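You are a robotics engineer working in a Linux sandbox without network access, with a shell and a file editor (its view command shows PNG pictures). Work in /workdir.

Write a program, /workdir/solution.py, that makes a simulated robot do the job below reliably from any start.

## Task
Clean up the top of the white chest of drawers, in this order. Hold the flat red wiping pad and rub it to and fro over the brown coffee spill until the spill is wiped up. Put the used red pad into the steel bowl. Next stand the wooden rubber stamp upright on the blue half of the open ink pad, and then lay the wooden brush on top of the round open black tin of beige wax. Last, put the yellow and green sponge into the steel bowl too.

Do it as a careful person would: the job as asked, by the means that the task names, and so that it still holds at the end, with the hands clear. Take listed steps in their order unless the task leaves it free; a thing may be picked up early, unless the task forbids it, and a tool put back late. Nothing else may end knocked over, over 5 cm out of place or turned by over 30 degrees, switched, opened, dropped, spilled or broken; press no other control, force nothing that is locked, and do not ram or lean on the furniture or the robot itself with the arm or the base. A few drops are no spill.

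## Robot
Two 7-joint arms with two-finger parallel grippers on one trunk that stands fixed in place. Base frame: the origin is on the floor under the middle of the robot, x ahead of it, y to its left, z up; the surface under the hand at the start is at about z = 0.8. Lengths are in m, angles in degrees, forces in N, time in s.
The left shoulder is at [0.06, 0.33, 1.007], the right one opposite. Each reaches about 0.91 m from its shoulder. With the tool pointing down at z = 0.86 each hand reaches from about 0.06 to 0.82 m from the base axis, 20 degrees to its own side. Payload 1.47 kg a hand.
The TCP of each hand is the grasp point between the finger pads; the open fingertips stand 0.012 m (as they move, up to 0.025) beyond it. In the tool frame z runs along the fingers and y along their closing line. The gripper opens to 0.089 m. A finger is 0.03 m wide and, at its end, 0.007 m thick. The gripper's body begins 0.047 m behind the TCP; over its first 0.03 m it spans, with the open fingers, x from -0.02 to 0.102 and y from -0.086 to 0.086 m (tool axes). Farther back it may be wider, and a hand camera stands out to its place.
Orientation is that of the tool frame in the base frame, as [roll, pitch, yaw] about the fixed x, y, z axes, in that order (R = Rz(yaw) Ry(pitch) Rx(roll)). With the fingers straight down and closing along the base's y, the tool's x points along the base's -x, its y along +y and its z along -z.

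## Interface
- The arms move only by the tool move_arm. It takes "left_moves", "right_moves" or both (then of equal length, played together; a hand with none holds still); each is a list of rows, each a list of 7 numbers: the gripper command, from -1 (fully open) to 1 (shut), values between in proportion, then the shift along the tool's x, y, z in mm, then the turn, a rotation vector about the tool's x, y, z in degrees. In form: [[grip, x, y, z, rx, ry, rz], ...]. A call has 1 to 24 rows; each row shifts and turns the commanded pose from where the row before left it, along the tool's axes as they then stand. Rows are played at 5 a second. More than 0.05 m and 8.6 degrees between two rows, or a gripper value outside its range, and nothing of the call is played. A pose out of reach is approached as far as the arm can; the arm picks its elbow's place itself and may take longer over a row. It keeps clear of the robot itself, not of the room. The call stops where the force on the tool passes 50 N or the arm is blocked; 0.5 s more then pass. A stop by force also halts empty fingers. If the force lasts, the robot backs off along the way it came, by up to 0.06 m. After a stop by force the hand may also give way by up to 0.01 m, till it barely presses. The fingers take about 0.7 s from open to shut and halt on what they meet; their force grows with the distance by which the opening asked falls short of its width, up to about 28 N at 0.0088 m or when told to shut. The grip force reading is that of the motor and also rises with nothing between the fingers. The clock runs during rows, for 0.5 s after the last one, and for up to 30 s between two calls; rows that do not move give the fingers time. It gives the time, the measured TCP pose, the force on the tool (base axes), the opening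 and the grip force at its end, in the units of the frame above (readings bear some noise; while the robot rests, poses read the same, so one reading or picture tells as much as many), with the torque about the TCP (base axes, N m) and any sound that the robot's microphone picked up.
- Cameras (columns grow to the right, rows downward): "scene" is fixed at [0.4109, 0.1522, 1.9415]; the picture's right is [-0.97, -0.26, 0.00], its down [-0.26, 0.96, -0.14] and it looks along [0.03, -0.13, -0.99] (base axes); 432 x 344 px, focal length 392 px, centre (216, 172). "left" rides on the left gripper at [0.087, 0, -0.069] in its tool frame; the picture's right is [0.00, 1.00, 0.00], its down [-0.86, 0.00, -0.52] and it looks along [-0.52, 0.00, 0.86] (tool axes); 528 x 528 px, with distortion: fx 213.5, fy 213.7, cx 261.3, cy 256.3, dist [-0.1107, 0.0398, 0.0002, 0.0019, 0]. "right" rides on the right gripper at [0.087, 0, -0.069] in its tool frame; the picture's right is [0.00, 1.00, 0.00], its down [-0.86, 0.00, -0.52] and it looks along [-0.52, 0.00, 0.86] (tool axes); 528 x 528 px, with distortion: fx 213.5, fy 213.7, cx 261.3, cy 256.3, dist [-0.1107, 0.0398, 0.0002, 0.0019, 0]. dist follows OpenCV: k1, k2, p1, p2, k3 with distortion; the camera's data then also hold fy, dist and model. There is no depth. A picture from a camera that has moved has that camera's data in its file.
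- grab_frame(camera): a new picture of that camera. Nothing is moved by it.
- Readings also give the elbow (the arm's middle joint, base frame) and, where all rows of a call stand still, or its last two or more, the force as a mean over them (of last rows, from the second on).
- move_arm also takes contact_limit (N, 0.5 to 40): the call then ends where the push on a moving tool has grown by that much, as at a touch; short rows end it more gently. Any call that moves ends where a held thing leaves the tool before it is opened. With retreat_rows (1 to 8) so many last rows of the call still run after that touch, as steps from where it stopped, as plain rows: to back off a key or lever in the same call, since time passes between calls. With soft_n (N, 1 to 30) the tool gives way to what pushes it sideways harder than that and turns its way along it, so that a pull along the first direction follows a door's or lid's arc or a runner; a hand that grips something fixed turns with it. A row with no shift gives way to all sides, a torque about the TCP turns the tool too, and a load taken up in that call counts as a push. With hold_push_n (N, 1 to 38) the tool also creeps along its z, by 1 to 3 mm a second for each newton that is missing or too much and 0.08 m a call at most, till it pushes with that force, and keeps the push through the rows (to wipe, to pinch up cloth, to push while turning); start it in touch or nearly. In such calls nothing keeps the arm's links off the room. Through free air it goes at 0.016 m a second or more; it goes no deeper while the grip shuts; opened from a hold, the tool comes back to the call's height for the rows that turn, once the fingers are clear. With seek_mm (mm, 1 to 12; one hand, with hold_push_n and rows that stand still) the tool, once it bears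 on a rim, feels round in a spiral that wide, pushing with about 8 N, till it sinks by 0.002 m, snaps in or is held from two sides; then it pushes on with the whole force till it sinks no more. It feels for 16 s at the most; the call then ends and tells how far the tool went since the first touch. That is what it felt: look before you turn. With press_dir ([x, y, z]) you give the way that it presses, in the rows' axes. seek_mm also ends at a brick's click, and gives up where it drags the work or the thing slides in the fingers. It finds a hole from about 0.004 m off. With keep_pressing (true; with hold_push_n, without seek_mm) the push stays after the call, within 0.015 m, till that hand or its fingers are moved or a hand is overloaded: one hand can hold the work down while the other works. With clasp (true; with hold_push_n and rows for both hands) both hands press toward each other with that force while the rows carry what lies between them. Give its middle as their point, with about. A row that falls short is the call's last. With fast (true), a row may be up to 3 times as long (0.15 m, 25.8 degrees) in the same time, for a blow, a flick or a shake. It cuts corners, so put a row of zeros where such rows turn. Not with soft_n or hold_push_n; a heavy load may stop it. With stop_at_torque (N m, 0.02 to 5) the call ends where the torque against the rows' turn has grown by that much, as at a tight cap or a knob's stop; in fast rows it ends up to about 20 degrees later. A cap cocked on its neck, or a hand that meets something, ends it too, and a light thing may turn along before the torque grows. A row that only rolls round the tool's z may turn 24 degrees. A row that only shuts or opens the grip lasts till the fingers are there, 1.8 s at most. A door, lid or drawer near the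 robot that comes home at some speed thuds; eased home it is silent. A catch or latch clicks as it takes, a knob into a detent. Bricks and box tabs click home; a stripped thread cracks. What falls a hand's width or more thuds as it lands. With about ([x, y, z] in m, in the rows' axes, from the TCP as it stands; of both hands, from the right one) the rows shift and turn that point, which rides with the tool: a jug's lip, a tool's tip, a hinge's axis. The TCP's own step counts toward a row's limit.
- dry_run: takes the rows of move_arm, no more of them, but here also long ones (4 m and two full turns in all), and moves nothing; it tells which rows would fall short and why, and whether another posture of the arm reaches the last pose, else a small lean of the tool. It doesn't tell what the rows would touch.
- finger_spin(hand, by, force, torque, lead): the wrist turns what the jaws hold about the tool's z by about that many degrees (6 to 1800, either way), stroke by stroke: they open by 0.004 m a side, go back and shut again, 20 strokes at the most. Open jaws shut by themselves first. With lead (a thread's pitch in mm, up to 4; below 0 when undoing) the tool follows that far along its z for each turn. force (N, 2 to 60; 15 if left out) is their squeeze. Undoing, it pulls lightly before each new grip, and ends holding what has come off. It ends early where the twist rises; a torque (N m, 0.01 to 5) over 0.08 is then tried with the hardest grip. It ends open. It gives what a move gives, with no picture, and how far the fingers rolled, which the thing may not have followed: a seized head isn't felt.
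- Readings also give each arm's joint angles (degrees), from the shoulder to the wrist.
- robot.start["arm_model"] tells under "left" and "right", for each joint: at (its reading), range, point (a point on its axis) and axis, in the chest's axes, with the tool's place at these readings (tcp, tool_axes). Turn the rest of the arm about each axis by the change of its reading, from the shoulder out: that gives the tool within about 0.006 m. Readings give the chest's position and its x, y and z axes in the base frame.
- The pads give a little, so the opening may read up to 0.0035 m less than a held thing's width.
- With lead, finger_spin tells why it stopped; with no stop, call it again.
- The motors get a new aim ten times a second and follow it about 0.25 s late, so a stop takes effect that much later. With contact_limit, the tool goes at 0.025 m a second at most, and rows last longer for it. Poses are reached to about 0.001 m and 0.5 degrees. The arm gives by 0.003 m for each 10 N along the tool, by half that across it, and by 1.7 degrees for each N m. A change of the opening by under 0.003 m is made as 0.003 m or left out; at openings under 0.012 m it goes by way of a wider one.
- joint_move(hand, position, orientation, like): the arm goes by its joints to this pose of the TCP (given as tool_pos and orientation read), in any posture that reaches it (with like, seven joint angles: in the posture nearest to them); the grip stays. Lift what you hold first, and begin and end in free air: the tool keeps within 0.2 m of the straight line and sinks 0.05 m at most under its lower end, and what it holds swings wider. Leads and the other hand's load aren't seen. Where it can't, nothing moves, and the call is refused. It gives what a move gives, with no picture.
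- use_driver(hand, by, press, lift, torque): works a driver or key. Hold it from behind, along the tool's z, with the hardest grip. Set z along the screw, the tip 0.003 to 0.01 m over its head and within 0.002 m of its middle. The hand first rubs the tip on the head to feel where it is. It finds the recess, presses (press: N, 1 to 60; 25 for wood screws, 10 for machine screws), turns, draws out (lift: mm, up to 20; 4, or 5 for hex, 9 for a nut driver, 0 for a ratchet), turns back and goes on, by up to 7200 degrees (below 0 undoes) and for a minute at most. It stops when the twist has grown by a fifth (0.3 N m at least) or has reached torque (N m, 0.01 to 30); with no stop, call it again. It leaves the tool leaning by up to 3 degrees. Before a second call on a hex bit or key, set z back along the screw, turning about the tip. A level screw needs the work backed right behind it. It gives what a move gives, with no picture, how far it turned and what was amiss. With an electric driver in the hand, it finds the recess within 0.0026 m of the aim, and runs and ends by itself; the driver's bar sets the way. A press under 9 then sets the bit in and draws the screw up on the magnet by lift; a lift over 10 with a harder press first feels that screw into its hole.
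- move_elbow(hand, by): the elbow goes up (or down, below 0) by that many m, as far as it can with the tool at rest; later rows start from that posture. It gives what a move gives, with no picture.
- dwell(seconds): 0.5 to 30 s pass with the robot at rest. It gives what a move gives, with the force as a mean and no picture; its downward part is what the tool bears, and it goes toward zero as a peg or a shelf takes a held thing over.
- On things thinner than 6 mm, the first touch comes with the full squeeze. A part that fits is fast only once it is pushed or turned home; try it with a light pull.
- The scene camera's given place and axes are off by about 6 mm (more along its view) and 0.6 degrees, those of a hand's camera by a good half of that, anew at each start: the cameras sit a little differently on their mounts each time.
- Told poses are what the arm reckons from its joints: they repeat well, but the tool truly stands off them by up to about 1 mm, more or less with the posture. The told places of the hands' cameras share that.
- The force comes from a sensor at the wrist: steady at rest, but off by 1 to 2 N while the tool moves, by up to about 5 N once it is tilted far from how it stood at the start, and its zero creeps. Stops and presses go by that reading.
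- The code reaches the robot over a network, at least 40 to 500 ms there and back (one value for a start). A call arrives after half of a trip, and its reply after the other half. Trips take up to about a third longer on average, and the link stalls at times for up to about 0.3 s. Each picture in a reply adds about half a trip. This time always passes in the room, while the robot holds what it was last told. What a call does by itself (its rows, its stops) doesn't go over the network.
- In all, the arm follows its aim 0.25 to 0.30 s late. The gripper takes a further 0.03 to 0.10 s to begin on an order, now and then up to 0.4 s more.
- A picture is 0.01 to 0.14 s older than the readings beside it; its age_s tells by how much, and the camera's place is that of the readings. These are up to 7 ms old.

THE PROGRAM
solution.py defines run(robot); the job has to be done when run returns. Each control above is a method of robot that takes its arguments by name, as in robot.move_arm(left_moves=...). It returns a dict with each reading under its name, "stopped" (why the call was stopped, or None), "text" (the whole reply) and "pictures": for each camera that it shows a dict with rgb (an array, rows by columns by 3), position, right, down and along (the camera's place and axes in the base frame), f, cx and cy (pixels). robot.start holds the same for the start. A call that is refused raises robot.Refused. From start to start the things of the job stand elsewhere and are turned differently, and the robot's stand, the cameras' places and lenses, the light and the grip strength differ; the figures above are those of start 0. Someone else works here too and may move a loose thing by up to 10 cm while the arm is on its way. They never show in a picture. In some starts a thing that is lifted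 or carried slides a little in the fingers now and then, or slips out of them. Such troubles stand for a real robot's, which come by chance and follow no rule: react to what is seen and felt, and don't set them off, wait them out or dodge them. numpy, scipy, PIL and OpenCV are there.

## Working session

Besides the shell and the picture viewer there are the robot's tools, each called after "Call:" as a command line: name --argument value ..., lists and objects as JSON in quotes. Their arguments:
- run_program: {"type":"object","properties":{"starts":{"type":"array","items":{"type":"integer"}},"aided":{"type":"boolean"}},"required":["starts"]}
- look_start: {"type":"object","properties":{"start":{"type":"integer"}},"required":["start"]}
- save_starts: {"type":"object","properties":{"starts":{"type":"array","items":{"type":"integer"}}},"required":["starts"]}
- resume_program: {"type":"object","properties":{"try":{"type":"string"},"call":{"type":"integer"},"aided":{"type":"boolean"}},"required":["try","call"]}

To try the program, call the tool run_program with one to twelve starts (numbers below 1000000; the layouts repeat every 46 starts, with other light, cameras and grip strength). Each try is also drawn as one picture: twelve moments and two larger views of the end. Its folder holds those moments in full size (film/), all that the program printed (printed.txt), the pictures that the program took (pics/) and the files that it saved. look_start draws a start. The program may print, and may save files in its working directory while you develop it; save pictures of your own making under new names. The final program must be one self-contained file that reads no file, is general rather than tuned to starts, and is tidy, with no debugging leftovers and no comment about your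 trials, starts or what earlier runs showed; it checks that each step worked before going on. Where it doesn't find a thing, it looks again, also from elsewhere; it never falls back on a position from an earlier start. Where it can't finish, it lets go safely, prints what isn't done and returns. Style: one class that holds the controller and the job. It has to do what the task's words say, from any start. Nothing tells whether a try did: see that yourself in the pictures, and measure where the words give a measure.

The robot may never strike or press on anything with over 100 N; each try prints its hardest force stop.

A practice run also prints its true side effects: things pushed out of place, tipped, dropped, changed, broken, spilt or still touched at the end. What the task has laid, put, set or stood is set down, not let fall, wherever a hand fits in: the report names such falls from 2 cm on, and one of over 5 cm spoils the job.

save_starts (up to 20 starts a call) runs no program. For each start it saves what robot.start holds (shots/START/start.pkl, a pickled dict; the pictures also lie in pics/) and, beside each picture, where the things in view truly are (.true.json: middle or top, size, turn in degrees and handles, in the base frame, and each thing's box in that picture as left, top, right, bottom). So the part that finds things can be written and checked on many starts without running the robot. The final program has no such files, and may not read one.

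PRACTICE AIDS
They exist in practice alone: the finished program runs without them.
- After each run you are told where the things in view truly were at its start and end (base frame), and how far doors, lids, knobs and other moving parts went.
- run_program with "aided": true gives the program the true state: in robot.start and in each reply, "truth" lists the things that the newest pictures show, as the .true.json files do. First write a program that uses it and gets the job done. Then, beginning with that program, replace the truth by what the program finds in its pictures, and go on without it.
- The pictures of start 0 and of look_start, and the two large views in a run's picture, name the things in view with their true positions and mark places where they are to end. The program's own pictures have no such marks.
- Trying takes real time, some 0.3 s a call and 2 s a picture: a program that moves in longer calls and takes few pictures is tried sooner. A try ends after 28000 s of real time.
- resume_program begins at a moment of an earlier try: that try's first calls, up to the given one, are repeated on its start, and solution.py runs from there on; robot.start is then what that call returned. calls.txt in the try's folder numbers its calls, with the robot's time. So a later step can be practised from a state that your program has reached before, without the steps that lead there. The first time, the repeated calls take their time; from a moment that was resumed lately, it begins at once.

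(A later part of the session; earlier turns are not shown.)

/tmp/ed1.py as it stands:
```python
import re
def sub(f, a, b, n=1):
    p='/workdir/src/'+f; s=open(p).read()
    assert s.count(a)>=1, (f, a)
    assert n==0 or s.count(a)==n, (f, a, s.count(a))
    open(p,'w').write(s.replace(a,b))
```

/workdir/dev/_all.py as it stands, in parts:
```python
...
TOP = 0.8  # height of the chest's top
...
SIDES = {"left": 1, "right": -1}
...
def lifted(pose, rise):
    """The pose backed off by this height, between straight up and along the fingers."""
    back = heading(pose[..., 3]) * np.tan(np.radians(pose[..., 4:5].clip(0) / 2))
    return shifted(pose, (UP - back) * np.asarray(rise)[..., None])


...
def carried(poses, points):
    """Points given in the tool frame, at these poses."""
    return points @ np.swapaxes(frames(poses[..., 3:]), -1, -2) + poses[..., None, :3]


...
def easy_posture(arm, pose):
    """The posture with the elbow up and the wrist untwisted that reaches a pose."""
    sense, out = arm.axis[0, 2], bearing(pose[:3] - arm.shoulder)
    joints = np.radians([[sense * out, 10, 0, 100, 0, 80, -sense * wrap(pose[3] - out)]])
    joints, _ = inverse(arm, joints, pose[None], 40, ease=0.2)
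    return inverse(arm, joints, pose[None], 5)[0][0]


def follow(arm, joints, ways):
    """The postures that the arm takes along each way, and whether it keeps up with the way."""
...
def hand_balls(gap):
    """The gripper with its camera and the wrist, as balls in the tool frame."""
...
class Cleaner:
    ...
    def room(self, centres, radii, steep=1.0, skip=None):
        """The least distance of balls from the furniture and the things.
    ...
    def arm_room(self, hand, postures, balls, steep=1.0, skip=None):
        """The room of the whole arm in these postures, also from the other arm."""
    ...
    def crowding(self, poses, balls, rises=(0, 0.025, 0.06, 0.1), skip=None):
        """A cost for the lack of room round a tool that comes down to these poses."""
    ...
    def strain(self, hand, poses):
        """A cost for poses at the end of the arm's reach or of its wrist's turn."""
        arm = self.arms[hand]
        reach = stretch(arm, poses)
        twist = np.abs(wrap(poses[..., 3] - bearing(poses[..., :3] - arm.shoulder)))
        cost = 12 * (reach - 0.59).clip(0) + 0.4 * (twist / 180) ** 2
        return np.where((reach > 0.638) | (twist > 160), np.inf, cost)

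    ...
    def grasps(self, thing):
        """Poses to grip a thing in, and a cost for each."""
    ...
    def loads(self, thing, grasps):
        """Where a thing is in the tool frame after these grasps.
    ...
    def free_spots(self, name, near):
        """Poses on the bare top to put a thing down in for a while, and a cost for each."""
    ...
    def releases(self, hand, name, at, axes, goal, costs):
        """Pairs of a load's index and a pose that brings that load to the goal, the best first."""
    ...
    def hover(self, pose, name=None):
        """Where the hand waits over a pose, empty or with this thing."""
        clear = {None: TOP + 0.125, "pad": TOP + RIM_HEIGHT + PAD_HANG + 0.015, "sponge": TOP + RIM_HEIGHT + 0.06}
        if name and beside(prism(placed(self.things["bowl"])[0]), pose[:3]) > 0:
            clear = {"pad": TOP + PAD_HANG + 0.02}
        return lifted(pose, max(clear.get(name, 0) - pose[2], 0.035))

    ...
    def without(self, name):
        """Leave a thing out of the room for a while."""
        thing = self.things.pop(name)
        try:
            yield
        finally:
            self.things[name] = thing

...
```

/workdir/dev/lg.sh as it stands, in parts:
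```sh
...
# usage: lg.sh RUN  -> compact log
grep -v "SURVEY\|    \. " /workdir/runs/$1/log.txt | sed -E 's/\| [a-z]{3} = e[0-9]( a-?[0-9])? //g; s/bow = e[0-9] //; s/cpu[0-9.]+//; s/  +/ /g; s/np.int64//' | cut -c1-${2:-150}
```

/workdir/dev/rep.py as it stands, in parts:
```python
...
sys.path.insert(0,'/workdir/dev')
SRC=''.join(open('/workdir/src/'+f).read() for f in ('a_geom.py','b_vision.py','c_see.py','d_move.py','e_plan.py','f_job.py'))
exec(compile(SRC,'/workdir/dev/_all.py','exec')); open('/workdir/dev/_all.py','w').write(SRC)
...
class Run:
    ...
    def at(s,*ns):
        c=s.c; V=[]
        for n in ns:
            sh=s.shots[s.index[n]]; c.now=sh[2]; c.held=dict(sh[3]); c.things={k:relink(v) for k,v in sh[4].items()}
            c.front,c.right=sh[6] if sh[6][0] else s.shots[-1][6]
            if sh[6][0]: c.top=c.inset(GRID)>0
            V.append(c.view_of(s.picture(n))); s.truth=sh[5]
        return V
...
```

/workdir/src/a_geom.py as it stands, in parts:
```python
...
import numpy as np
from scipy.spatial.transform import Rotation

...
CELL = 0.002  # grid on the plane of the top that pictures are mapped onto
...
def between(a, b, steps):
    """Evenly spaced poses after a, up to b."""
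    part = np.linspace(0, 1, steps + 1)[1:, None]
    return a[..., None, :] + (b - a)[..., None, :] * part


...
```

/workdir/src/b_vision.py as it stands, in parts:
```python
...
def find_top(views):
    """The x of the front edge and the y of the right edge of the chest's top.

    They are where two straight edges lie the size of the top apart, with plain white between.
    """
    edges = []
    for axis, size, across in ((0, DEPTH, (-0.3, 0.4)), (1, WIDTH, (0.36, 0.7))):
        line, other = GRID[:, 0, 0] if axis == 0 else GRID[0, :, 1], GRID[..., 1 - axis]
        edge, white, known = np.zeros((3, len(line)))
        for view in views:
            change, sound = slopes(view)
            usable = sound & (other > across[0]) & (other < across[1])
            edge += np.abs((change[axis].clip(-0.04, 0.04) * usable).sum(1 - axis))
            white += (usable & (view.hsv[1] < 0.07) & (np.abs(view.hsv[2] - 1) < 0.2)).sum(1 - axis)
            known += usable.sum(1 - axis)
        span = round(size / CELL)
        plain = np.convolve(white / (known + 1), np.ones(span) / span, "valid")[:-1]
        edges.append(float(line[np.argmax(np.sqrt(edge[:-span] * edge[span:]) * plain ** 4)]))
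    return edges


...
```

```bash
cd /workdir; python3 - <<'EOF'
exec(open('/tmp/ed1.py').read())
sub('a_geom.py','''from scipy.spatial.transform import Rotation''','''from scipy.ndimage import gaussian_filter1d, maximum_filter1d
from scipy.spatial.transform import Rotation''')
sub('b_vision.py','''    They are where two straight edges lie the size of the top apart, with plain white between.
''','''    They are where two straight edges lie about the size of the top apart, with plain white between.
''')
sub('b_vision.py','''            edge += np.abs((change[axis].clip(-0.04, 0.04) * usable).sum(1 - axis))
''','''            step = np.abs((change[axis].clip(-0.04, 0.04) * usable).sum(1 - axis))
            edge += gaussian_filter1d(maximum_filter1d(step, 9), 3)
''')
sub('b_vision.py','''        span = round(size / CELL)
''','''        span = round((size + 0.008) / CELL)
''')
sub('b_vision.py','''plain ** 4)]))''','''plain ** 4)]) + 0.003)''')
EOF
cat > /tmp/t4.py <<'EOF'
exec(open('/workdir/dev/rep.py').read())
for run in ('025_start6','025_start17','023_start25','014_start5'):
    R=Run(run); V=R.at(-1,-2,3,4); off=np.array(R.shots[-1][5]['job card']['centre'][:2])-[0.43,0.35]
    print(run,np.array(find_top(V))-off-[0.34,-0.40])
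EOF
python3 /tmp/t4.py; ./build.sh dev/trace.py; for s in 8 23 33 17 31; do grep -h "e[0-9]*!" runs/025_start$s/log.txt | grep -o "[a-z]\{3\} \(=\|q[0-9.]*\) \(rest. \)\?e[0-9]*!" | sort | uniq -c | sort -rn | head -5 | tr '\n' ';'; echo; done
```

```text
025_start6 [0.001 0.001]
025_start17 [ 0.003 -0.005]
023_start25 [ 0.001 -0.003]
014_start5 [-0.001 -0.001]
1665 solution.py
      1 jug q0.54 e30!;      1 bow q0.45 e10!;
      4 bow = e9!;      1 tin q0.96 e10!;      1 bow q0.45 e9!;
      1 jug q0.67 e11!;      1 bow q0.43 e10!;      1 bot q0.59 e10!;
      3 tin = e11!;      3 tin = e10!;      2 tin q0.98 e11!;      1 tin q0.89 e19!;      1 tin q0.74 e10!;
      1 jug q0.65 e16!;      1 bot q0.58 e14!;
```

Call:
run_program --starts '[6,7,11,13,14,15,16,19]' --aided true

```text
start 6: the program ran to its end; ended at 218 s after 104 calls; force stops 0; side effects: none; picture: runs/026_start6/film.png
truly, at the start (base frame, m): scouring pad middle [0.337, -0.086, 0.805], turned 89.0 degrees; steel bowl middle [0.573, -0.305, 0.848], turned 161.0 degrees; rubber stamp middle [0.394, 0.205, 0.839], turned -129.0 degrees; ink pad middle [0.543, 0.162, 0.807], turned -169.0 degrees; pale wax brush middle [0.64, -0.088, 0.818], turned 104.0 degrees; open tin of shoe wax middle [0.726, 0.092, 0.809], turned -24.0 degrees; sponge middle [0.521, 0.299, 0.816]; proofer spray trigger middle [0.38, -0.351, 0.98], turned to -0.0 degrees (shut 0.0, open 20.0); job card middle [0.38, 0.3, 0.801], turned -85.0 degrees; cream cleaner middle [0.626, -0.136, 1.513], turned -91.0 degrees; ink pad lid middle [0.557, 0.091, 0.802], turned to 180.0 degrees (shut 0.0, open 180.0); proofer spray middle [0.38, -0.382, 0.912], turned -90.0 degrees
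truly, at the end (base frame, m): scouring pad middle [0.576, -0.314, 0.82]; steel bowl middle [0.574, -0.308, 0.848], turned 161.0 degrees; rubber stamp middle [0.537, 0.163, 0.853], turned -167.0 degrees; ink pad middle [0.543, 0.162, 0.807], turned -169.0 degrees; pale wax brush middle [0.731, 0.098, 0.836], turned 30.0 degrees; open tin of shoe wax middle [0.726, 0.092, 0.809], turned -24.0 degrees; sponge middle [0.578, -0.309, 0.837], turned -88.0 degrees; proofer spray middle [0.38, -0.382, 0.912], turned -90.0 degrees; measuring jug middle [0.585, 0.44, 0.872], turned 0.0 degrees; job card middle [0.38, 0.3, 0.801], turned -85.0 degrees; navy shoelace middle [0.423, 0.477, 0.802]; dial middle [0.66, 0.3, 0.848], turned to 0.0 degrees (shut 0.0, open 355.0); kitchen timer middle [0.66, 0.3, 0.817], turned -90.0 degrees
truly, parts that move: proofer spray trigger turns from 0 (shut) to 20 (open) degrees: -0 at the start, -0 to -0 on the way, -0 at the end; ink pad lid turns from 0 (shut) to 180 (open) degrees: 180 at the start, 180 to 180 on the way, 180 at the end; dial turns from 0 (shut) to 355 (open) degrees: 0 at the start, 0 to 0 on the way, 0 at the end
All done.

start 7: the program ran to its end; ended at 178 s after 106 calls; force stops 0; side effects: none; picture: runs/026_start7/film.png
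truly, at the start (base frame, m): scouring pad middle [0.363, -0.109, 0.805], turned -163.0 degrees; steel bowl middle [0.683, -0.281, 0.848], turned 87.0 degrees; rubber stamp middle [0.378, 0.237, 0.839], turned 84.0 degrees; ink pad middle [0.659, 0.163, 0.807], turned -93.0 degrees; pale wax brush middle [0.686, -0.007, 0.818], turned 164.0 degrees; open tin of shoe wax middle [0.528, 0.166, 0.809], turned 89.0 degrees; sponge middle [0.489, 0.257, 0.816]; proofer spray trigger middle [0.38, -0.301, 0.98], turned to -0.0 degrees (shut 0.0, open 20.0); proofer spray middle [0.38, -0.332, 0.912], turned -90.0 degrees; job card middle [0.38, 0.35, 0.801], turned -85.0 degrees
truly, at the end (base frame, m): scouring pad middle [0.692, -0.287, 0.822]; steel bowl middle [0.685, -0.283, 0.848], turned 87.0 degrees; rubber stamp middle [0.661, 0.166, 0.853], turned 85.0 degrees; ink pad middle [0.659, 0.163, 0.807], turned -93.0 degrees; pale wax brush middle [0.519, 0.171, 0.836], turned 129.0 degrees; open tin of shoe wax middle [0.528, 0.166, 0.809], turned 89.0 degrees; sponge middle [0.682, -0.279, 0.837], turned -3.0 degrees; proofer spray trigger middle [0.38, -0.301, 0.98], turned to -0.0 degrees (shut 0.0, open 20.0); proofer spray middle [0.38, -0.332, 0.912], turned -90.0 degrees; job card middle [0.38, 0.35, 0.801], turned -85.0 degrees; measuring jug middle [0.585, 0.49, 0.872], turned 0.0 degrees; dial middle [0.66, 0.35, 0.848], turned to 0.0 degrees (shut 0.0, open 355.0); navy shoelace middle [0.423, 0.527, 0.802]; kitchen timer middle [0.66, 0.35, 0.817], turned -90.0 degrees
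truly, parts that move: proofer spray trigger turns from 0 (shut) to 20 (open) degrees: -0 at the start, -0 to -0 on the way, -0 at the end; dial turns from 0 (shut) to 355 (open) degrees: 0 at the start, 0 to 0 on the way, 0 at the end; top right supply chest drawer slides from 0 (shut) to 393 (open) mm: 0 at the start, 0 to 0 on the way, 0 at the end; ink pad lid turns from 0 (shut) to 180 (open) degrees: 180 at the start, 180 to 180 on the way, 180 at the end; hot tap turns from 0 (shut) to 85 (open) degrees: 0 at the start, 0 to 0 on the way, 0 at the end
All done.

start 11: the program ran to its end; ended at 207 s after 127 calls; force stops 0; side effects: none; picture: runs/026_start11/film.png
truly, at the start (base frame, m): scouring pad middle [0.391, -0.231, 0.805], turned 77.0 degrees; steel bowl middle [0.682, -0.332, 0.848], turned -107.0 degrees; rubber stamp middle [0.385, 0.2, 0.839], turned -108.0 degrees; ink pad middle [0.581, 0.122, 0.807], turned -71.0 degrees; pale wax brush middle [0.624, -0.077, 0.818], turned 51.0 degrees; open tin of shoe wax middle [0.739, 0.118, 0.809], turned 75.0 degrees; sponge middle [0.541, 0.275, 0.816]; proofer spray trigger middle [0.38, -0.351, 0.98], turned to -0.0 degrees (shut 0.0, open 20.0); job card middle [0.38, 0.3, 0.801], turned -85.0 degrees; proofer spray middle [0.38, -0.382, 0.912], turned -90.0 degrees; cream cleaner middle [0.626, -0.136, 1.513], turned -91.0 degrees; ink pad lid middle [0.65, 0.146, 0.802], turned to 180.0 degrees (shut 0.0, open 180.0); dial middle [0.66, 0.3, 0.848], turned to 0.0 degrees (shut 0.0, open 355.0)
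truly, at the end (base frame, m): scouring pad middle [0.686, -0.326, 0.825]; steel bowl middle [0.682, -0.332, 0.848], turned -107.0 degrees; rubber stamp middle [0.584, 0.126, 0.853], turned -69.0 degrees; ink pad middle [0.581, 0.122, 0.807], turned -71.0 degrees; pale wax brush middle [0.728, 0.132, 0.836], turned 30.0 degrees; open tin of shoe wax middle [0.739, 0.118, 0.809], turned 75.0 degrees; sponge middle [0.689, -0.334, 0.838], turned 135.0 degrees; proofer spray middle [0.38, -0.382, 0.912], turned -90.0 degrees; measuring jug middle [0.585, 0.44, 0.872], turned 0.0 degrees; job card middle [0.38, 0.3, 0.801], turned -85.0 degrees; navy shoelace middle [0.423, 0.477, 0.802]; dial middle [0.66, 0.3, 0.848], turned to 0.0 degrees (shut 0.0, open 355.0); kitchen timer middle [0.66, 0.3, 0.817], turned -90.0 degrees
truly, parts that move: proofer spray trigger turns from 0 (shut) to 20 (open) degrees: -0 at the start, -0 to -0 on the way, -0 at the end; ink pad lid turns from 0 (shut) to 180 (open) degrees: 180 at the start, 180 to 180 on the way, 180 at the end; dial turns from 0 (shut) to 355 (open) degrees: 0 at the start, 0 to 0 on the way, 0 at the end; top right supply chest drawer slides from 0 (shut) to 393 (open) mm: 0 at the start, 0 to 0 on the way, 0 at the end; second right supply chest drawer slides from 0 (shut) to 393 (open) mm: 0 at the start, 0 to 0 on the way, 0 at the end; top left supply chest drawer slides from 0 (shut) to 393 (open) mm: 0 at the start, 0 to 0 on the way, 0 at the end; second left supply chest drawer slides from 0 (shut) to 393 (open) mm: 0 at the start, 0 to 0 on the way, 0 at the end
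All done.

start 13: the program ran to its end; ended at 300 s after 170 calls; force stops 0; side effects: none; picture: runs/026_start13/film.png
truly, at the start (base frame, m): scouring pad middle [0.361, -0.148, 0.805], turned -171.0 degrees; steel bowl middle [0.652, -0.308, 0.848], turned 12.0 degrees; rubber stamp middle [0.468, 0.136, 0.839], turned -148.0 degrees; ink pad middle [0.69, -0.003, 0.807], turned -168.0 degrees; pale wax brush middle [0.571, -0.036, 0.818], turned 159.0 degrees; open tin of shoe wax middle [0.742, 0.166, 0.809], turned 109.0 degrees; sponge middle [0.518, 0.32, 0.816]; proofer spray trigger middle [0.38, -0.351, 0.98], turned to -0.0 degrees (shut 0.0, open 20.0); job card middle [0.38, 0.3, 0.801], turned -85.0 degrees; proofer spray middle [0.38, -0.382, 0.912], turned -90.0 degrees; cream cleaner middle [0.626, -0.136, 1.513], turned -91.0 degrees; measuring jug middle [0.585, 0.44, 0.872], turned 0.0 degrees; dial middle [0.66, 0.3, 0.848], turned to 0.0 degrees (shut 0.0, open 355.0)
truly, at the end (base frame, m): scouring pad middle [0.639, -0.314, 0.827]; steel bowl middle [0.65, -0.311, 0.848], turned 12.0 degrees; rubber stamp middle [0.689, -0.007, 0.853], turned 4.0 degrees; ink pad middle [0.69, -0.003, 0.807], turned -168.0 degrees; pale wax brush middle [0.739, 0.175, 0.836], turned 151.0 degrees; open tin of shoe wax middle [0.742, 0.166, 0.809], turned 109.0 degrees; sponge middle [0.659, -0.316, 0.842], turned -29.0 degrees; proofer spray middle [0.38, -0.382, 0.912], turned -90.0 degrees; measuring jug middle [0.585, 0.44, 0.872], turned 0.0 degrees; job card middle [0.38, 0.3, 0.801], turned -85.0 degrees; navy shoelace middle [0.423, 0.477, 0.802]; dial middle [0.66, 0.3, 0.848], turned to 0.0 degrees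 (shut 0.0, open 355.0); kitchen timer middle [0.66, 0.3, 0.817], turned -90.0 degrees
truly, parts that move: proofer spray trigger turns from 0 (shut) to 20 (open) degrees: -0 at the start, -0 to -0 on the way, -0 at the end; dial turns from 0 (shut) to 355 (open) degrees: 0 at the start, 0 to 0 on the way, 0 at the end; top right supply chest drawer slides from 0 (shut) to 393 (open) mm: 0 at the start, 0 to 0 on the way, 0 at the end; ink pad lid turns from 0 (shut) to 180 (open) degrees: 180 at the start, 180 to 180 on the way, 180 at the end
Trouble: the stamp slipped out of the fingers
Trouble: a finger met something beside the stamp
Trouble: the stamp slipped out of the fingers
All done.

start 14: the program ran to its end; ended at 223 s after 128 calls; force stops 0; side effects: none; picture: runs/026_start14/film.png
truly, at the start (base frame, m): scouring pad middle [0.419, -0.133, 0.805], turned -64.0 degrees; steel bowl middle [0.672, -0.25, 0.848], turned -168.0 degrees; rubber stamp middle [0.316, 0.079, 0.839], turned 125.0 degrees; ink pad middle [0.682, 0.26, 0.807], turned -178.0 degrees; pale wax brush middle [0.494, 0.206, 0.818], turned 105.0 degrees; open tin of shoe wax middle [0.722, 0.051, 0.809], turned -30.0 degrees; sponge middle [0.536, 0.367, 0.816]; proofer spray trigger middle [0.38, -0.301, 0.98], turned to -0.0 degrees (shut 0.0, open 20.0); cream cleaner middle [0.626, -0.086, 1.513], turned -91.0 degrees; proofer spray middle [0.38, -0.332, 0.912], turned -90.0 degrees; job card middle [0.38, 0.35, 0.801], turned -85.0 degrees
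truly, at the end (base frame, m): scouring pad middle [0.68, -0.259, 0.82]; steel bowl middle [0.677, -0.255, 0.848], turned -168.0 degrees; rubber stamp middle [0.678, 0.258, 0.853], turned -180.0 degrees; ink pad middle [0.682, 0.26, 0.807], turned -178.0 degrees; pale wax brush middle [0.72, 0.049, 0.836], turned 140.0 degrees; open tin of shoe wax middle [0.722, 0.051, 0.809], turned -30.0 degrees; sponge middle [0.676, -0.252, 0.838], turned 134.0 degrees; proofer spray trigger middle [0.38, -0.301, 0.98], turned to -0.0 degrees (shut 0.0, open 20.0); proofer spray middle [0.38, -0.332, 0.912], turned -90.0 degrees; job card middle [0.38, 0.35, 0.801], turned -85.0 degrees; measuring jug middle [0.585, 0.49, 0.872], turned 0.0 degrees; dial middle [0.66, 0.35, 0.848], turned to 0.0 degrees (shut 0.0, open 355.0); navy shoelace middle [0.423, 0.527, 0.802]; kitchen timer middle [0.66, 0.35, 0.817], turned -90.0 degrees
truly, parts that move: proofer spray trigger turns from 0 (shut) to 20 (open) degrees: -0 at the start, -0 to -0 on the way, -0 at the end; dial turns from 0 (shut) to 355 (open) degrees: 0 at the start, 0 to 0 on the way, 0 at the end; top right supply chest drawer slides from 0 (shut) to 393 (open) mm: 0 at the start, 0 to 0 on the way, 0 at the end; second right supply chest drawer slides from 0 (shut) to 393 (open) mm: 0 at the start, 0 to 0 on the way, 0 at the end; ink pad lid turns from 0 (shut) to 180 (open) degrees: 180 at the start, 180 to 180 on the way, 180 at the end; hot tap turns from 0 (shut) to 85 (open) degrees: 0 at the start, 0 to 0 on the way, 0 at the end; top left supply chest drawer slides from 0 (shut) to 393 (open) mm: 0 at the start, 0 to 0 on the way, 0 at the end; second left supply chest drawer slides from 0 (shut) to 393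 (open) mm: 0 at the start, 0 to 0 on the way, 0 at the end
All done.

start 15: the program ran to its end; ended at 212 s after 108 calls; force stops 0; side effects: none; picture: runs/026_start15/film.png
truly, at the start (base frame, m): scouring pad middle [0.382, -0.189, 0.805], turned 95.0 degrees; steel bowl middle [0.687, -0.323, 0.848], turned 78.0 degrees; rubber stamp middle [0.448, 0.127, 0.839], turned 33.0 degrees; ink pad middle [0.63, 0.087, 0.807], turned -30.0 degrees; pale wax brush middle [0.64, -0.108, 0.818], turned -165.0 degrees; open tin of shoe wax middle [0.74, -0.038, 0.809], turned 57.0 degrees; sponge middle [0.345, 0.184, 0.816]; proofer spray trigger middle [0.38, -0.351, 0.98], turned to -0.0 degrees (shut 0.0, open 20.0); job card middle [0.38, 0.3, 0.801], turned -85.0 degrees; proofer spray middle [0.38, -0.382, 0.912], turned -90.0 degrees; cream cleaner middle [0.626, -0.136, 1.513], turned -91.0 degrees
truly, at the end (base frame, m): scouring pad middle [0.693, -0.313, 0.825]; steel bowl middle [0.687, -0.323, 0.848], turned 78.0 degrees; rubber stamp middle [0.638, 0.086, 0.853], turned -35.0 degrees; ink pad middle [0.63, 0.087, 0.807], turned -30.0 degrees; pale wax brush middle [0.735, -0.035, 0.836], turned -150.0 degrees; open tin of shoe wax middle [0.74, -0.038, 0.809], turned 57.0 degrees; sponge middle [0.682, -0.333, 0.837], turned -122.0 degrees; proofer spray middle [0.38, -0.382, 0.912], turned -90.0 degrees; measuring jug middle [0.585, 0.44, 0.872], turned 0.0 degrees; job card middle [0.38, 0.3, 0.801], turned -85.0 degrees; navy shoelace middle [0.422, 0.477, 0.802]; dial middle [0.66, 0.3, 0.848], turned to 0.0 degrees (shut 0.0, open 355.0); kitchen timer middle [0.66, 0.3, 0.817], turned -90.0 degrees
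truly, parts that move: proofer spray trigger turns from 0 (shut) to 20 (open) degrees: -0 at the start, -0 to -0 on the way, -0 at the end; dial turns from 0 (shut) to 355 (open) degrees: 0 at the start, 0 to 0 on the way, 0 at the end; top right supply chest drawer slides from 0 (shut) to 393 (open) mm: 0 at the start, 0 to 0 on the way, 0 at the end; second right supply chest drawer slides from 0 (shut) to 393 (open) mm: 0 at the start, 0 to 0 on the way, 0 at the end; ink pad lid turns from 0 (shut) to 180 (open) degrees: 180 at the start, 180 to 180 on the way, 180 at the end; top left supply chest drawer slides from 0 (shut) to 393 (open) mm: 0 at the start, 0 to 0 on the way, 0 at the end; second left supply chest drawer slides from 0 (shut) to 393 (open) mm: 0 at the start, 0 to 0 on the way, 0 at the end
All done.

start 16: the program ran to its end; ended at 191 s after 104 calls; force stops 0; side effects: none; picture: runs/026_start16/film.png
truly, at the start (base frame, m): scouring pad middle [0.343, -0.194, 0.805], turned 68.0 degrees; steel bowl middle [0.681, -0.309, 0.848], turned 164.0 degrees; rubber stamp middle [0.361, -0.013, 0.839], turned -33.0 degrees; ink pad middle [0.645, 0.098, 0.807], turned -8.0 degrees; pale wax brush middle [0.591, -0.005, 0.818], turned 117.0 degrees; open tin of shoe wax middle [0.729, -0.013, 0.809], turned -34.0 degrees; sponge middle [0.473, 0.211, 0.816]; proofer spray trigger middle [0.38, -0.401, 0.98], turned to -0.0 degrees (shut 0.0, open 20.0); job card middle [0.38, 0.25, 0.801], turned -85.0 degrees; proofer spray middle [0.38, -0.432, 0.912], turned -90.0 degrees; cream cleaner middle [0.626, -0.186, 1.513], turned -91.0 degrees; measuring jug middle [0.585, 0.39, 0.872], turned 0.0 degrees; dial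 middle [0.66, 0.25, 0.848], turned to 0.0 degrees (shut 0.0, open 355.0)
truly, at the end (base frame, m): scouring pad middle [0.689, -0.326, 0.825]; steel bowl middle [0.684, -0.315, 0.848], turned 163.0 degrees; rubber stamp middle [0.646, 0.1, 0.853], turned -7.0 degrees; ink pad middle [0.645, 0.098, 0.807], turned -8.0 degrees; pale wax brush middle [0.729, -0.015, 0.836], turned 150.0 degrees; open tin of shoe wax middle [0.729, -0.013, 0.809], turned -34.0 degrees; sponge middle [0.685, -0.303, 0.836], turned 76.0 degrees; proofer spray trigger middle [0.38, -0.401, 0.98], turned to -0.0 degrees (shut 0.0, open 20.0); proofer spray middle [0.38, -0.432, 0.912], turned -90.0 degrees; measuring jug middle [0.585, 0.39, 0.872], turned 0.0 degrees; job card middle [0.38, 0.25, 0.801], turned -85.0 degrees; navy shoelace middle [0.423, 0.427, 0.802]; dial middle [0.66, 0.25, 0.848], turned to 0.0 degrees (shut 0.0, open 355.0); cream cleaner middle [0.626, -0.186, 1.513], turned -91.0 degrees; kitchen timer middle [0.66, 0.25, 0.817], turned -90.0 degrees
truly, parts that move: proofer spray trigger turns from 0 (shut) to 20 (open) degrees: -0 at the start, -0 to -0 on the way, -0 at the end; dial turns from 0 (shut) to 355 (open) degrees: 0 at the start, 0 to 0 on the way, 0 at the end; top right supply chest drawer slides from 0 (shut) to 393 (open) mm: 0 at the start, 0 to 0 on the way, 0 at the end; second right supply chest drawer slides from 0 (shut) to 393 (open) mm: 0 at the start, 0 to 0 on the way, 0 at the end; ink pad lid turns from 0 (shut) to 180 (open) degrees: 180 at the start, 180 to 180 on the way, 180 at the end; top left supply chest drawer slides from 0 (shut) to 393 (open) mm: 0 at the start, 0 to 0 on the way, 0 at the end; second left supply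 chest drawer slides from 0 (shut) to 393 (open) mm: 0 at the start, 0 to 0 on the way, 0 at the end
All done.

start 19: the program ran to its end; ended at 232 s after 138 calls; force stops 0; side effects: stamp tipped; scouring pad was let fall 2 cm into its place; picture: runs/026_start19/film.png
truly, at the start (base frame, m): scouring pad middle [0.362, -0.146, 0.805], turned 7.0 degrees; steel bowl middle [0.676, -0.247, 0.848], turned -149.0 degrees; rubber stamp middle [0.572, 0.069, 0.839], turned -20.0 degrees; ink pad middle [0.682, 0.253, 0.807], turned -161.0 degrees; pale wax brush middle [0.454, -0.042, 0.818], turned 86.0 degrees; open tin of shoe wax middle [0.74, -0.011, 0.809], turned -164.0 degrees; sponge middle [0.528, 0.28, 0.816]; proofer spray trigger middle [0.38, -0.301, 0.98], turned to -0.0 degrees (shut 0.0, open 20.0); proofer spray middle [0.38, -0.332, 0.912], turned -90.0 degrees; top right supply chest drawer middle [0.471, -0.137, 0.68], slid to 0.0 (shut 0.0, open 0.393)
truly, at the end (base frame, m): scouring pad middle [0.683, -0.256, 0.832]; steel bowl middle [0.676, -0.247, 0.848], turned -149.0 degrees; rubber stamp middle [0.569, 0.0, 0.816], turned -5.0 degrees; ink pad middle [0.682, 0.253, 0.807], turned -161.0 degrees; pale wax brush middle [0.729, -0.01, 0.836], turned 30.0 degrees; open tin of shoe wax middle [0.74, -0.011, 0.809], turned -164.0 degrees; sponge middle [0.664, -0.233, 0.84], turned 173.0 degrees; proofer spray trigger middle [0.38, -0.301, 0.98], turned to -0.0 degrees (shut 0.0, open 20.0); proofer spray middle [0.38, -0.332, 0.912], turned -90.0 degrees; job card middle [0.38, 0.35, 0.801], turned -85.0 degrees; measuring jug middle [0.585, 0.49, 0.872], turned 0.0 degrees; dial middle [0.66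, 0.35, 0.848], turned to 0.0 degrees (shut 0.0, open 355.0); navy shoelace middle [0.423, 0.527, 0.802]; kitchen timer middle [0.66, 0.35, 0.817], turned -90.0 degrees
truly, parts that move: proofer spray trigger turns from 0 (shut) to 20 (open) degrees: -0 at the start, -0 to -0 on the way, -0 at the end; top right supply chest drawer slides from 0 (shut) to 393 (open) mm: 0 at the start, 0 to 0 on the way, 0 at the end; dial turns from 0 (shut) to 355 (open) degrees: 0 at the start, 0 to 0 on the way, 0 at the end; second right supply chest drawer slides from 0 (shut) to 393 (open) mm: 0 at the start, 0 to 0 on the way, 0 at the end; ink pad lid turns from 0 (shut) to 180 (open) degrees: 180 at the start, 180 to 180 on the way, 180 at the end
Trouble: the stamp slipped out of the fingers
Trouble: no way to get at the stamp
Trouble: no way to get at the stamp
Trouble: no way to get at the stamp
Trouble: no way to get at the stamp
Trouble: no way to get at the stamp
Trouble: no way to get at the stamp
Trouble: no way to get at the stamp
Not done: the stamp isn't at the ink pad
```

```bash
cd /workdir; sed -n '/PICK stamp/,/PICK brush/p' runs/026_start13/log.txt | sed -E 's/\| [a-z]{3} = e[0-9]( a-?[0-9])? //g; s/bow = e[0-9] //; s/cpu[0-9.]+//; s/  +/ /g' | cut -c1-190; echo; sed -n '/SHED/,/PICK brush/p' runs/026_start19/log.txt | sed -E 's/\| [a-z]{3} = e[0-9]( a-?[0-9])? //g; s/bow = e[0-9] //; s/cpu[0-9.]+//; s/  +/ /g' | cut -c1-190 | head -36; grep -B8 SHED runs/026_start19/log.txt | cut -c1-170
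```

```text
[43 85s] PICK stamp right [ 0.467 0.133 0.858 45. 15. 0. ] -> [ 0.69 -0.006 0.872 27. 15. 0. ]
[45 93s] . joint_move right 
[48 95s] see 2 | sta q0.99 e4 a1 | spo q0.96 e4 
[50 100s] . right 10 {'contact_limit': 2.5} [0.47 0.132 0.857] F [0.2 0.3 0.3] gap 0.0636 0.0 
[51 101s] . right 1 {} [0.47 0.133 0.857] F [0.2 0.2 0.5] gap 0.0308 28.1 
[53 104s] . right 15 {} [0.525 0.088 0.933] F [0.1 0.3 0.9] gap 0.0 21.7 l; the commanded pose is now the measured one
[53 104s] TROUBLE the stamp slipped out of the fingers ['advance', 'bring', 'carry', 'put', 'travel', 'take_route', 'move', 'play']
[53 104s] SURVEY
[55 110s] . joint_move right 
[57 110s] see 2 sta q0.67 rest1 e39! a0 | tin q0.98 e5 
[57 110s] done: ['pad'] pad z 0.84
[57 110s] PICK stamp left [ 0.555 0.203 0.833 301. 30. 0. ] -> [ 0.687 0.01 0.872 101. -60. 0. ]
[60 115s] see 2 | sta q0.67 rest1 e43! a-2 | bru q0.96 e6 a0 | tin q0.99 e8 
[62 120s] . left 10 {'contact_limit': 2.5} [0.555 0.204 0.855] F [-0.2 0.4 0.6] gap 0.064 0.1 the row's line, as far along as the tool got
[63 121s] . left 5 {'contact_limit': 2.5} [0.555 0.204 0.855] F [0.1 0.4 0.8] gap 0.064 0.3 the row's line, as far along as the tool got
[63 121s] TROUBLE a finger met something beside the stamp ['advance', 'bring', 'carry', 'pick', 'pick']
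[64 122s] . left 1 {} [0.555 0.204 0.855] F [-0.2 0.4 0.5] gap 0.064 0.3 
[65 123s] SURVEY
[68 126s] see 2 sta q0.67 rest1 e39! a0 | bru q0.94 e5 a0 
[68 126s] done: ['pad'] pad z 0.84
[68 126s] PICK stamp left [ 0.505 0.234 0.833 301. 30. 0. ] -> [ 0.687 0.01 0.872 101. -60. 0. ]
[71 131s] see 2 | sta q0.67 rest1 e43! a-1 | bru q0.88 e5 a0 | tin q0.97 e10! 
[73 136s] . left 10 {'contact_limit': 2.5} [0.505 0.23 0.833] F [0. 0.2 0.2] gap 0.064 0.0 
[74 138s] . left 1 {} [0.505 0.23 0.833] F [0.1 0.4 0.4] gap 0.0304 27.9 
[76 143s] . left 24 {} [0.569 0.157 0.932] F [ 0. 0.3 -0.3] gap 0.0 21.3 l; the commanded pose is now the measured one
[76 143s] TROUBLE the stamp slipped out of the fingers ['advance', 'bring', 'carry', 'put', 'travel', 'take_route', 'move', 'play']
[76 143s] SURVEY
[78 148s] . joint_move left 
[80 148s] see 2 sta q0.62 rest1 e43! a-3 | bru q0.94 e5 a0 | tin q0.99 e5 
[80 148s] done: ['pad'] pad z 0.84
[80 148s] PICK stamp right [ 0.379 0.216 0.832 350. 45. 0. ] -> [ 0.693 -0.022 0.872 -79. -45. -0. ]
[82 156s] . joint_move right 
[85 157s] see 2 | sta q0.66 rest1 e37! a0 | bru q0.62 e8 a-2 | spo q1.00 e3 | tin q0.91 e6 
[87 162s] . right 10 {'contact_limit': 2.5} [0.372 0.213 0.832] F [0.4 0.1 0.3] gap 0.064 0.1 
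[88 164s] . right 1 {} [0.372 0.213 0.832] F [ 0.4 -0.1 0.5] gap 0.0304 28.0 
[93 174s] see 2 | bru q0.41 e4 a11 | ink q0.91 e6 a-1 
[94 176s] . right 1 {} [ 0.689 -0.022 0.906] F [0. 0. 0.4] gap 0.0304 28.0 
[94 176s] LOWER stamp [ 0.689 -0.023 0.872 -79. -45. -0. ]
[95 178s] . right 9 {'contact_limit': 2.5} [ 0.688 -0.023 0.88 ] F [0.3 0.2 1.2] gap 0.0304 27.4 the row's line, as far along as the tool got
[96 179s] . right 4 {'contact_limit': 2.5} [ 0.689 -0.023 0.88 ] F [-0.1 0.1 1.1] gap 0.0304 27.9 the row's line, as far along as the tool got
[97 181s] . right 1 {} [ 0.689 -0.024 0.88 ] F [-0.1 0.1 0.9] gap 0.056 0.0 
[100 183s] see 2 | sta q0.87 e5 a-4 | bru q0.67 e7 a4 | tin q0.90 e4 
[100 183s] SURVEY
[103 193s] . joint_move right 
[105 193s] see 2 sta = e5 a-4 | bru q0.93 e5 a0 | tin q0.98 e5 
[105 193s] done: ['pad', 'stamp'] pad z 0.84
[105 193s] PICK brush right [ 0.569 -0.053 0.831 69. 50. 0. ] -> [ 0.725 0.152 0.849 60. 50. -0. ]

[30 64s] SHED
[31 66s] . right 2 {'contact_limit': 3} [ 0.67 -0.242 0.859] F [ 0.5 -0.5 0.9] gap 0.0137 2.4 
[32 67s] . right 2 {'contact_limit': 3} [ 0.674 -0.246 0.86 ] F [ 0.3 -0.6 0.8] gap 0.0301 1.1 
[33 68s] . right 2 {'contact_limit': 3} [ 0.676 -0.253 0.861] F [ 0.7 -0.4 -0.1] gap 0.0439 0.1 
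[34 69s] . right 2 {'contact_limit': 3} [ 0.679 -0.257 0.862] F [ 0.5 -0.2 0.2] gap 0.0589 0.1 
[35 70s] . right 2 {'contact_limit': 3} [ 0.683 -0.264 0.862] F [ 0.2 -0.4 0.4] gap 0.074 0.0 
[36 71s] . right 2 {'contact_limit': 3} [ 0.685 -0.269 0.864] F [ 0.3 -0.2 0.3] gap 0.0887 0.0 
[38 74s] . right 1 {} [ 0.687 -0.272 0.923] F [ 0. 0. -0.3] gap 0.0 22.9 
[39 76s] . right 1 {} [ 0.687 -0.272 0.923] F [ 0.3 -0.1 -0.1] gap 0.0887 0.0 
[40 78s] SURVEY
[43 82s] see 2 sta q0.85 e3 a0 
[43 82s] done: ['pad'] pad z 0.846
[43 82s] PICK stamp left [ 0.572 0.072 0.858 285. 0. 0. ] -> [ 0.678 0.252 0.872 -32. -0. 0. ]
[46 88s] see 2 | sta q0.98 e2 a-1 | bru q0.95 e6 a0 | tin q0.98 e2 
[48 92s] . left 10 {'contact_limit': 2.5} [0.571 0.072 0.858] F [ 0. -0.1 0.1] gap 0.0641 0.1 
[49 93s] . left 1 {} [0.571 0.072 0.858] F [ 0. -0.2 0.2] gap 0.0308 27.8 
[51 96s] . left 10 {} [0.602 0.122 0.906] F [-0.1 -0.1 -0.2] gap 0.0 21.2 l; the commanded pose is now the measured one
[51 96s] TROUBLE the stamp slipped out of the fingers ['advance', 'bring', 'carry', 'put', 'travel', 'take_route', 'move', 'play']
[52 98s] . left 1 {} [0.603 0.122 0.906] F [ 0. -0.1 -0.2] gap 0.056 0.0 
[53 99s] SURVEY
[56 103s] see 2 sta q0.73 rest1 e43! a-1 
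[56 103s] done: ['pad'] pad z 0.846
[59 107s] see 2 bow q0.47 e6 | sta q0.92 rest1 e42! a-0 | tin q0.96 e3 
[60 111s] SHOVE stamp
[60 111s] TROUBLE no way to get at the stamp ['advance', 'bring', 'shove', 'shove', 'plan_shove']
[60 111s] SURVEY
[62 111s] see 2 sta = rest1 e42! a-0 
[62 111s] done: ['pad'] pad z 0.846
[65 114s] see 2 bow q0.46 e6 | sta q0.91 rest1 e41! a2 | tin q0.96 e3 
[66 119s] SHOVE stamp
[66 119s] TROUBLE no way to get at the stamp ['advance', 'bring', 'shove', 'shove', 'plan_shove']
[66 119s] SURVEY
[68 119s] see 2 sta = rest1 e41! a2 
[68 119s] done: ['pad'] pad z 0.846
[71 123s] see 2 bow q0.46 e6 | sta q0.92 rest1 e42! a-0 | tin q0.96 e3 
[72 127s] SHOVE stamp
[19 42s]    . right 7 {'hold_push_n': 6} [0.388 0.051 0.83 ] F [1.9 0.6 3.6] gap 0.0065 21.2 
[20 44s]    . right 7 {'hold_push_n': 6} [0.387 0.052 0.829] F [ 2.6 -0.1  4.5] gap 0.0065 22.3 
[21 46s]    . right 7 {'hold_push_n': 6} [0.386 0.051 0.829] F [ 2.3 -0.1  4.4] gap 0.0065 21.3 
[24 48s]   see 2 bow = e6 | sta q0.86 e6 a3 | bru q0.94 e4 a0 | spo = e3 | ink = e4 a4 | tin = e1 cpu0.2
[24 48s]   residue 1 known 1.0
[28 56s]   see 2 bow q0.44 e9! | sta q0.90 e4 a0 | bru = e4 a0 | spo = e3 | ink = e4 a4 | tin = e1 cpu0.2
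[29 59s] LOWER pad [ 0.668 -0.236  0.858 30.    -0.     0.   ]
[30 64s]    . right 24 {'contact_limit': 4} [ 0.667 -0.236  0.858] F [-0.1 -0.5  0.4] gap 0.0059 20.6 
[30 64s] SHED
```

View /workdir/runs/026_start19/film.png

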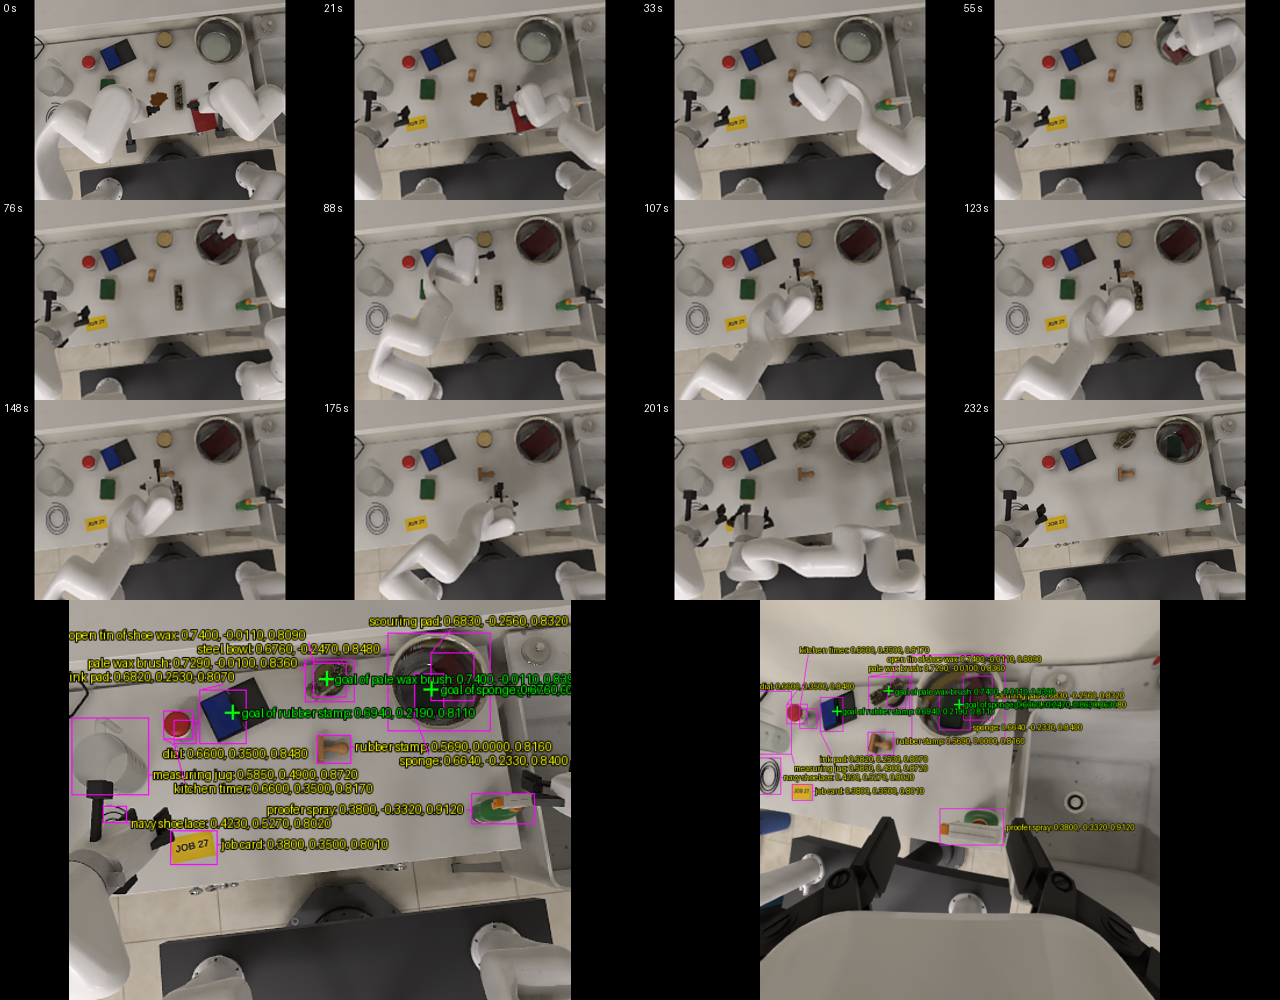

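```bash
cd /workdir; cat > /tmp/p1.py <<'EOF'
exec(open('/workdir/dev/rep.py').read())
R=Run('026_start19'); V=R.at(61,62); c=R.c
t=c.things['stamp']; print(t.at,t.axes,{n:x.at[:2] for n,x in c.things.items()})
g,cost=c.grasps(t); balls=hand_balls(0.064)
print(np.c_[g,cost,c.crowding(g,balls,skip='stamp'),c.strain('left',g),c.strain('right',g)])
for rise in (0,0.025,0.06,0.1):
    cen=carried(lifted(g,rise),balls[:,:3]); print(rise,c.room(cen,balls[:,3],6,'stamp'),(cen[...,2]-balls[:,3]).min(1)-TOP)
at,axes=c.loads(t,g)
for goal in (c.goal('stamp'),c.free_spots('stamp',np.array([c.front+0.17,0]))):
  for h in SIDES:
    o=list(itertools.islice(c.releases(h,'stamp',at,axes,goal,cost+c.crowding(g,balls,skip='stamp')+c.strain(h,g)),400)); print(h,len(o),[(round(x[0],2),x[2],x[3].round(2)) for x in o[:3]])
with c.without('stamp'):
  for h in SIDES:
    for i,gr in enumerate(g):
        hv=c.hover(gr); j=easy_posture(c.arms[h],hv); poses=np.concatenate([between(hv,gr,5),between(gr,c.hover(gr,'stamp'),5)])
        po,s=follow(c.arms[h],j,poses[None]); print(h,i,s,np.degrees(po[0,4]).round(),c.arm_room(h,po,balls,6).min().round(3))
print(np.degrees(c.arms['left'].limits).T)
EOF
python3 /tmp/p1.py
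```

```text
[0.57  0.042 0.816] [[ 0.996  0.    -0.092]
 [-0.092  0.    -0.996]
 [ 0.     1.     0.   ]] {'bowl': array([ 0.682, -0.246]), 'bottle': array([ 0.376, -0.335]), 'timer': array([0.66 , 0.351]), 'card': array([0.379, 0.35 ]), 'brush': array([ 0.459, -0.038]), 'sponge': array([0.525, 0.281]), 'ink pad': array([0.678, 0.252]), 'tin': array([ 0.737, -0.01 ]), 'jug': array([0.58 , 0.499]), 'stamp': array([0.57 , 0.042])}
[[  0.565  -0.016   0.832  84.75   45.      0.      0.308     inf     inf   0.035]
 [  0.565  -0.016   0.83   84.75   55.      0.      0.461     inf     inf   0.035]
 [  0.565  -0.016   0.829  84.75   62.      0.      0.585     inf     inf   0.035]
 [  0.565  -0.016   0.833  84.75   30.      0.      0.137     inf   0.438   0.035]
 [  0.565  -0.016   0.832 -95.25  -25.     -0.      0.095     inf   0.162   0.199]
 [  0.565  -0.016   0.831 -95.25  -15.     -0.      0.034     inf   0.046   0.199]]
0 [ 0.    -0.01  -0.024  0.001  0.001  0.001] [0.009 0.008 0.007 0.009 0.009 0.009]
0.025 [ 0.006  0.006 -0.017  0.005  0.008  0.006] [0.034 0.033 0.032 0.034 0.034 0.034]
0.06 [0.053 0.021 0.015 0.073 0.035 0.083] [0.069 0.068 0.067 0.069 0.069 0.069]
0.1 [0.08  0.072 0.063 0.087 0.108 0.105] [0.109 0.108 0.107 0.109 0.109 0.109]
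left 0 []
right 0 []
left 0 []
right 0 []
left 0 [False] [ 56.  76. -33.  30.  -5. 105. 123.] 0.0
left 1 [False] [ 58.  81. -41.  25.  -3. 112. 121.] -0.22
left 2 [False] [ 43. 101. -48.  -3.  -1. 133. 119.] -0.273
left 3 [ True] [ 47.  53.  -6.  61. -19.  85. 132.] 0.001
left 4 [ True] [ 45.  49.  -5.  68. -17.  79. -49.] 0.001
left 5 [ True] [ 41.  42.  -3.  78. -11.  68. -52.] 0.001
right 0 [ True] [  13.   27.   10.  113.   68.   38. -118.] 0.0
right 1 [ True] [  10.   29.   10.  114.   80.   45. -132.] -0.011
right 2 [ True] [   7.   32.   11.  114.   86.   51. -139.] -0.026
right 3 [ True] [ 18.  26.   9. 111.  42.  34. -93.] 0.001
right 4 [ True] [ 20.  26.   7. 110.  33.  34.  96.] 0.001
right 5 [ True] [ 25.  28.   4. 106.  17.  39. 111.] 0.001
[[-175. -116. -175.   -3. -175.  -95. -175.]
 [ 175.  118.  175.  181.  175.  178.  175.]]
```

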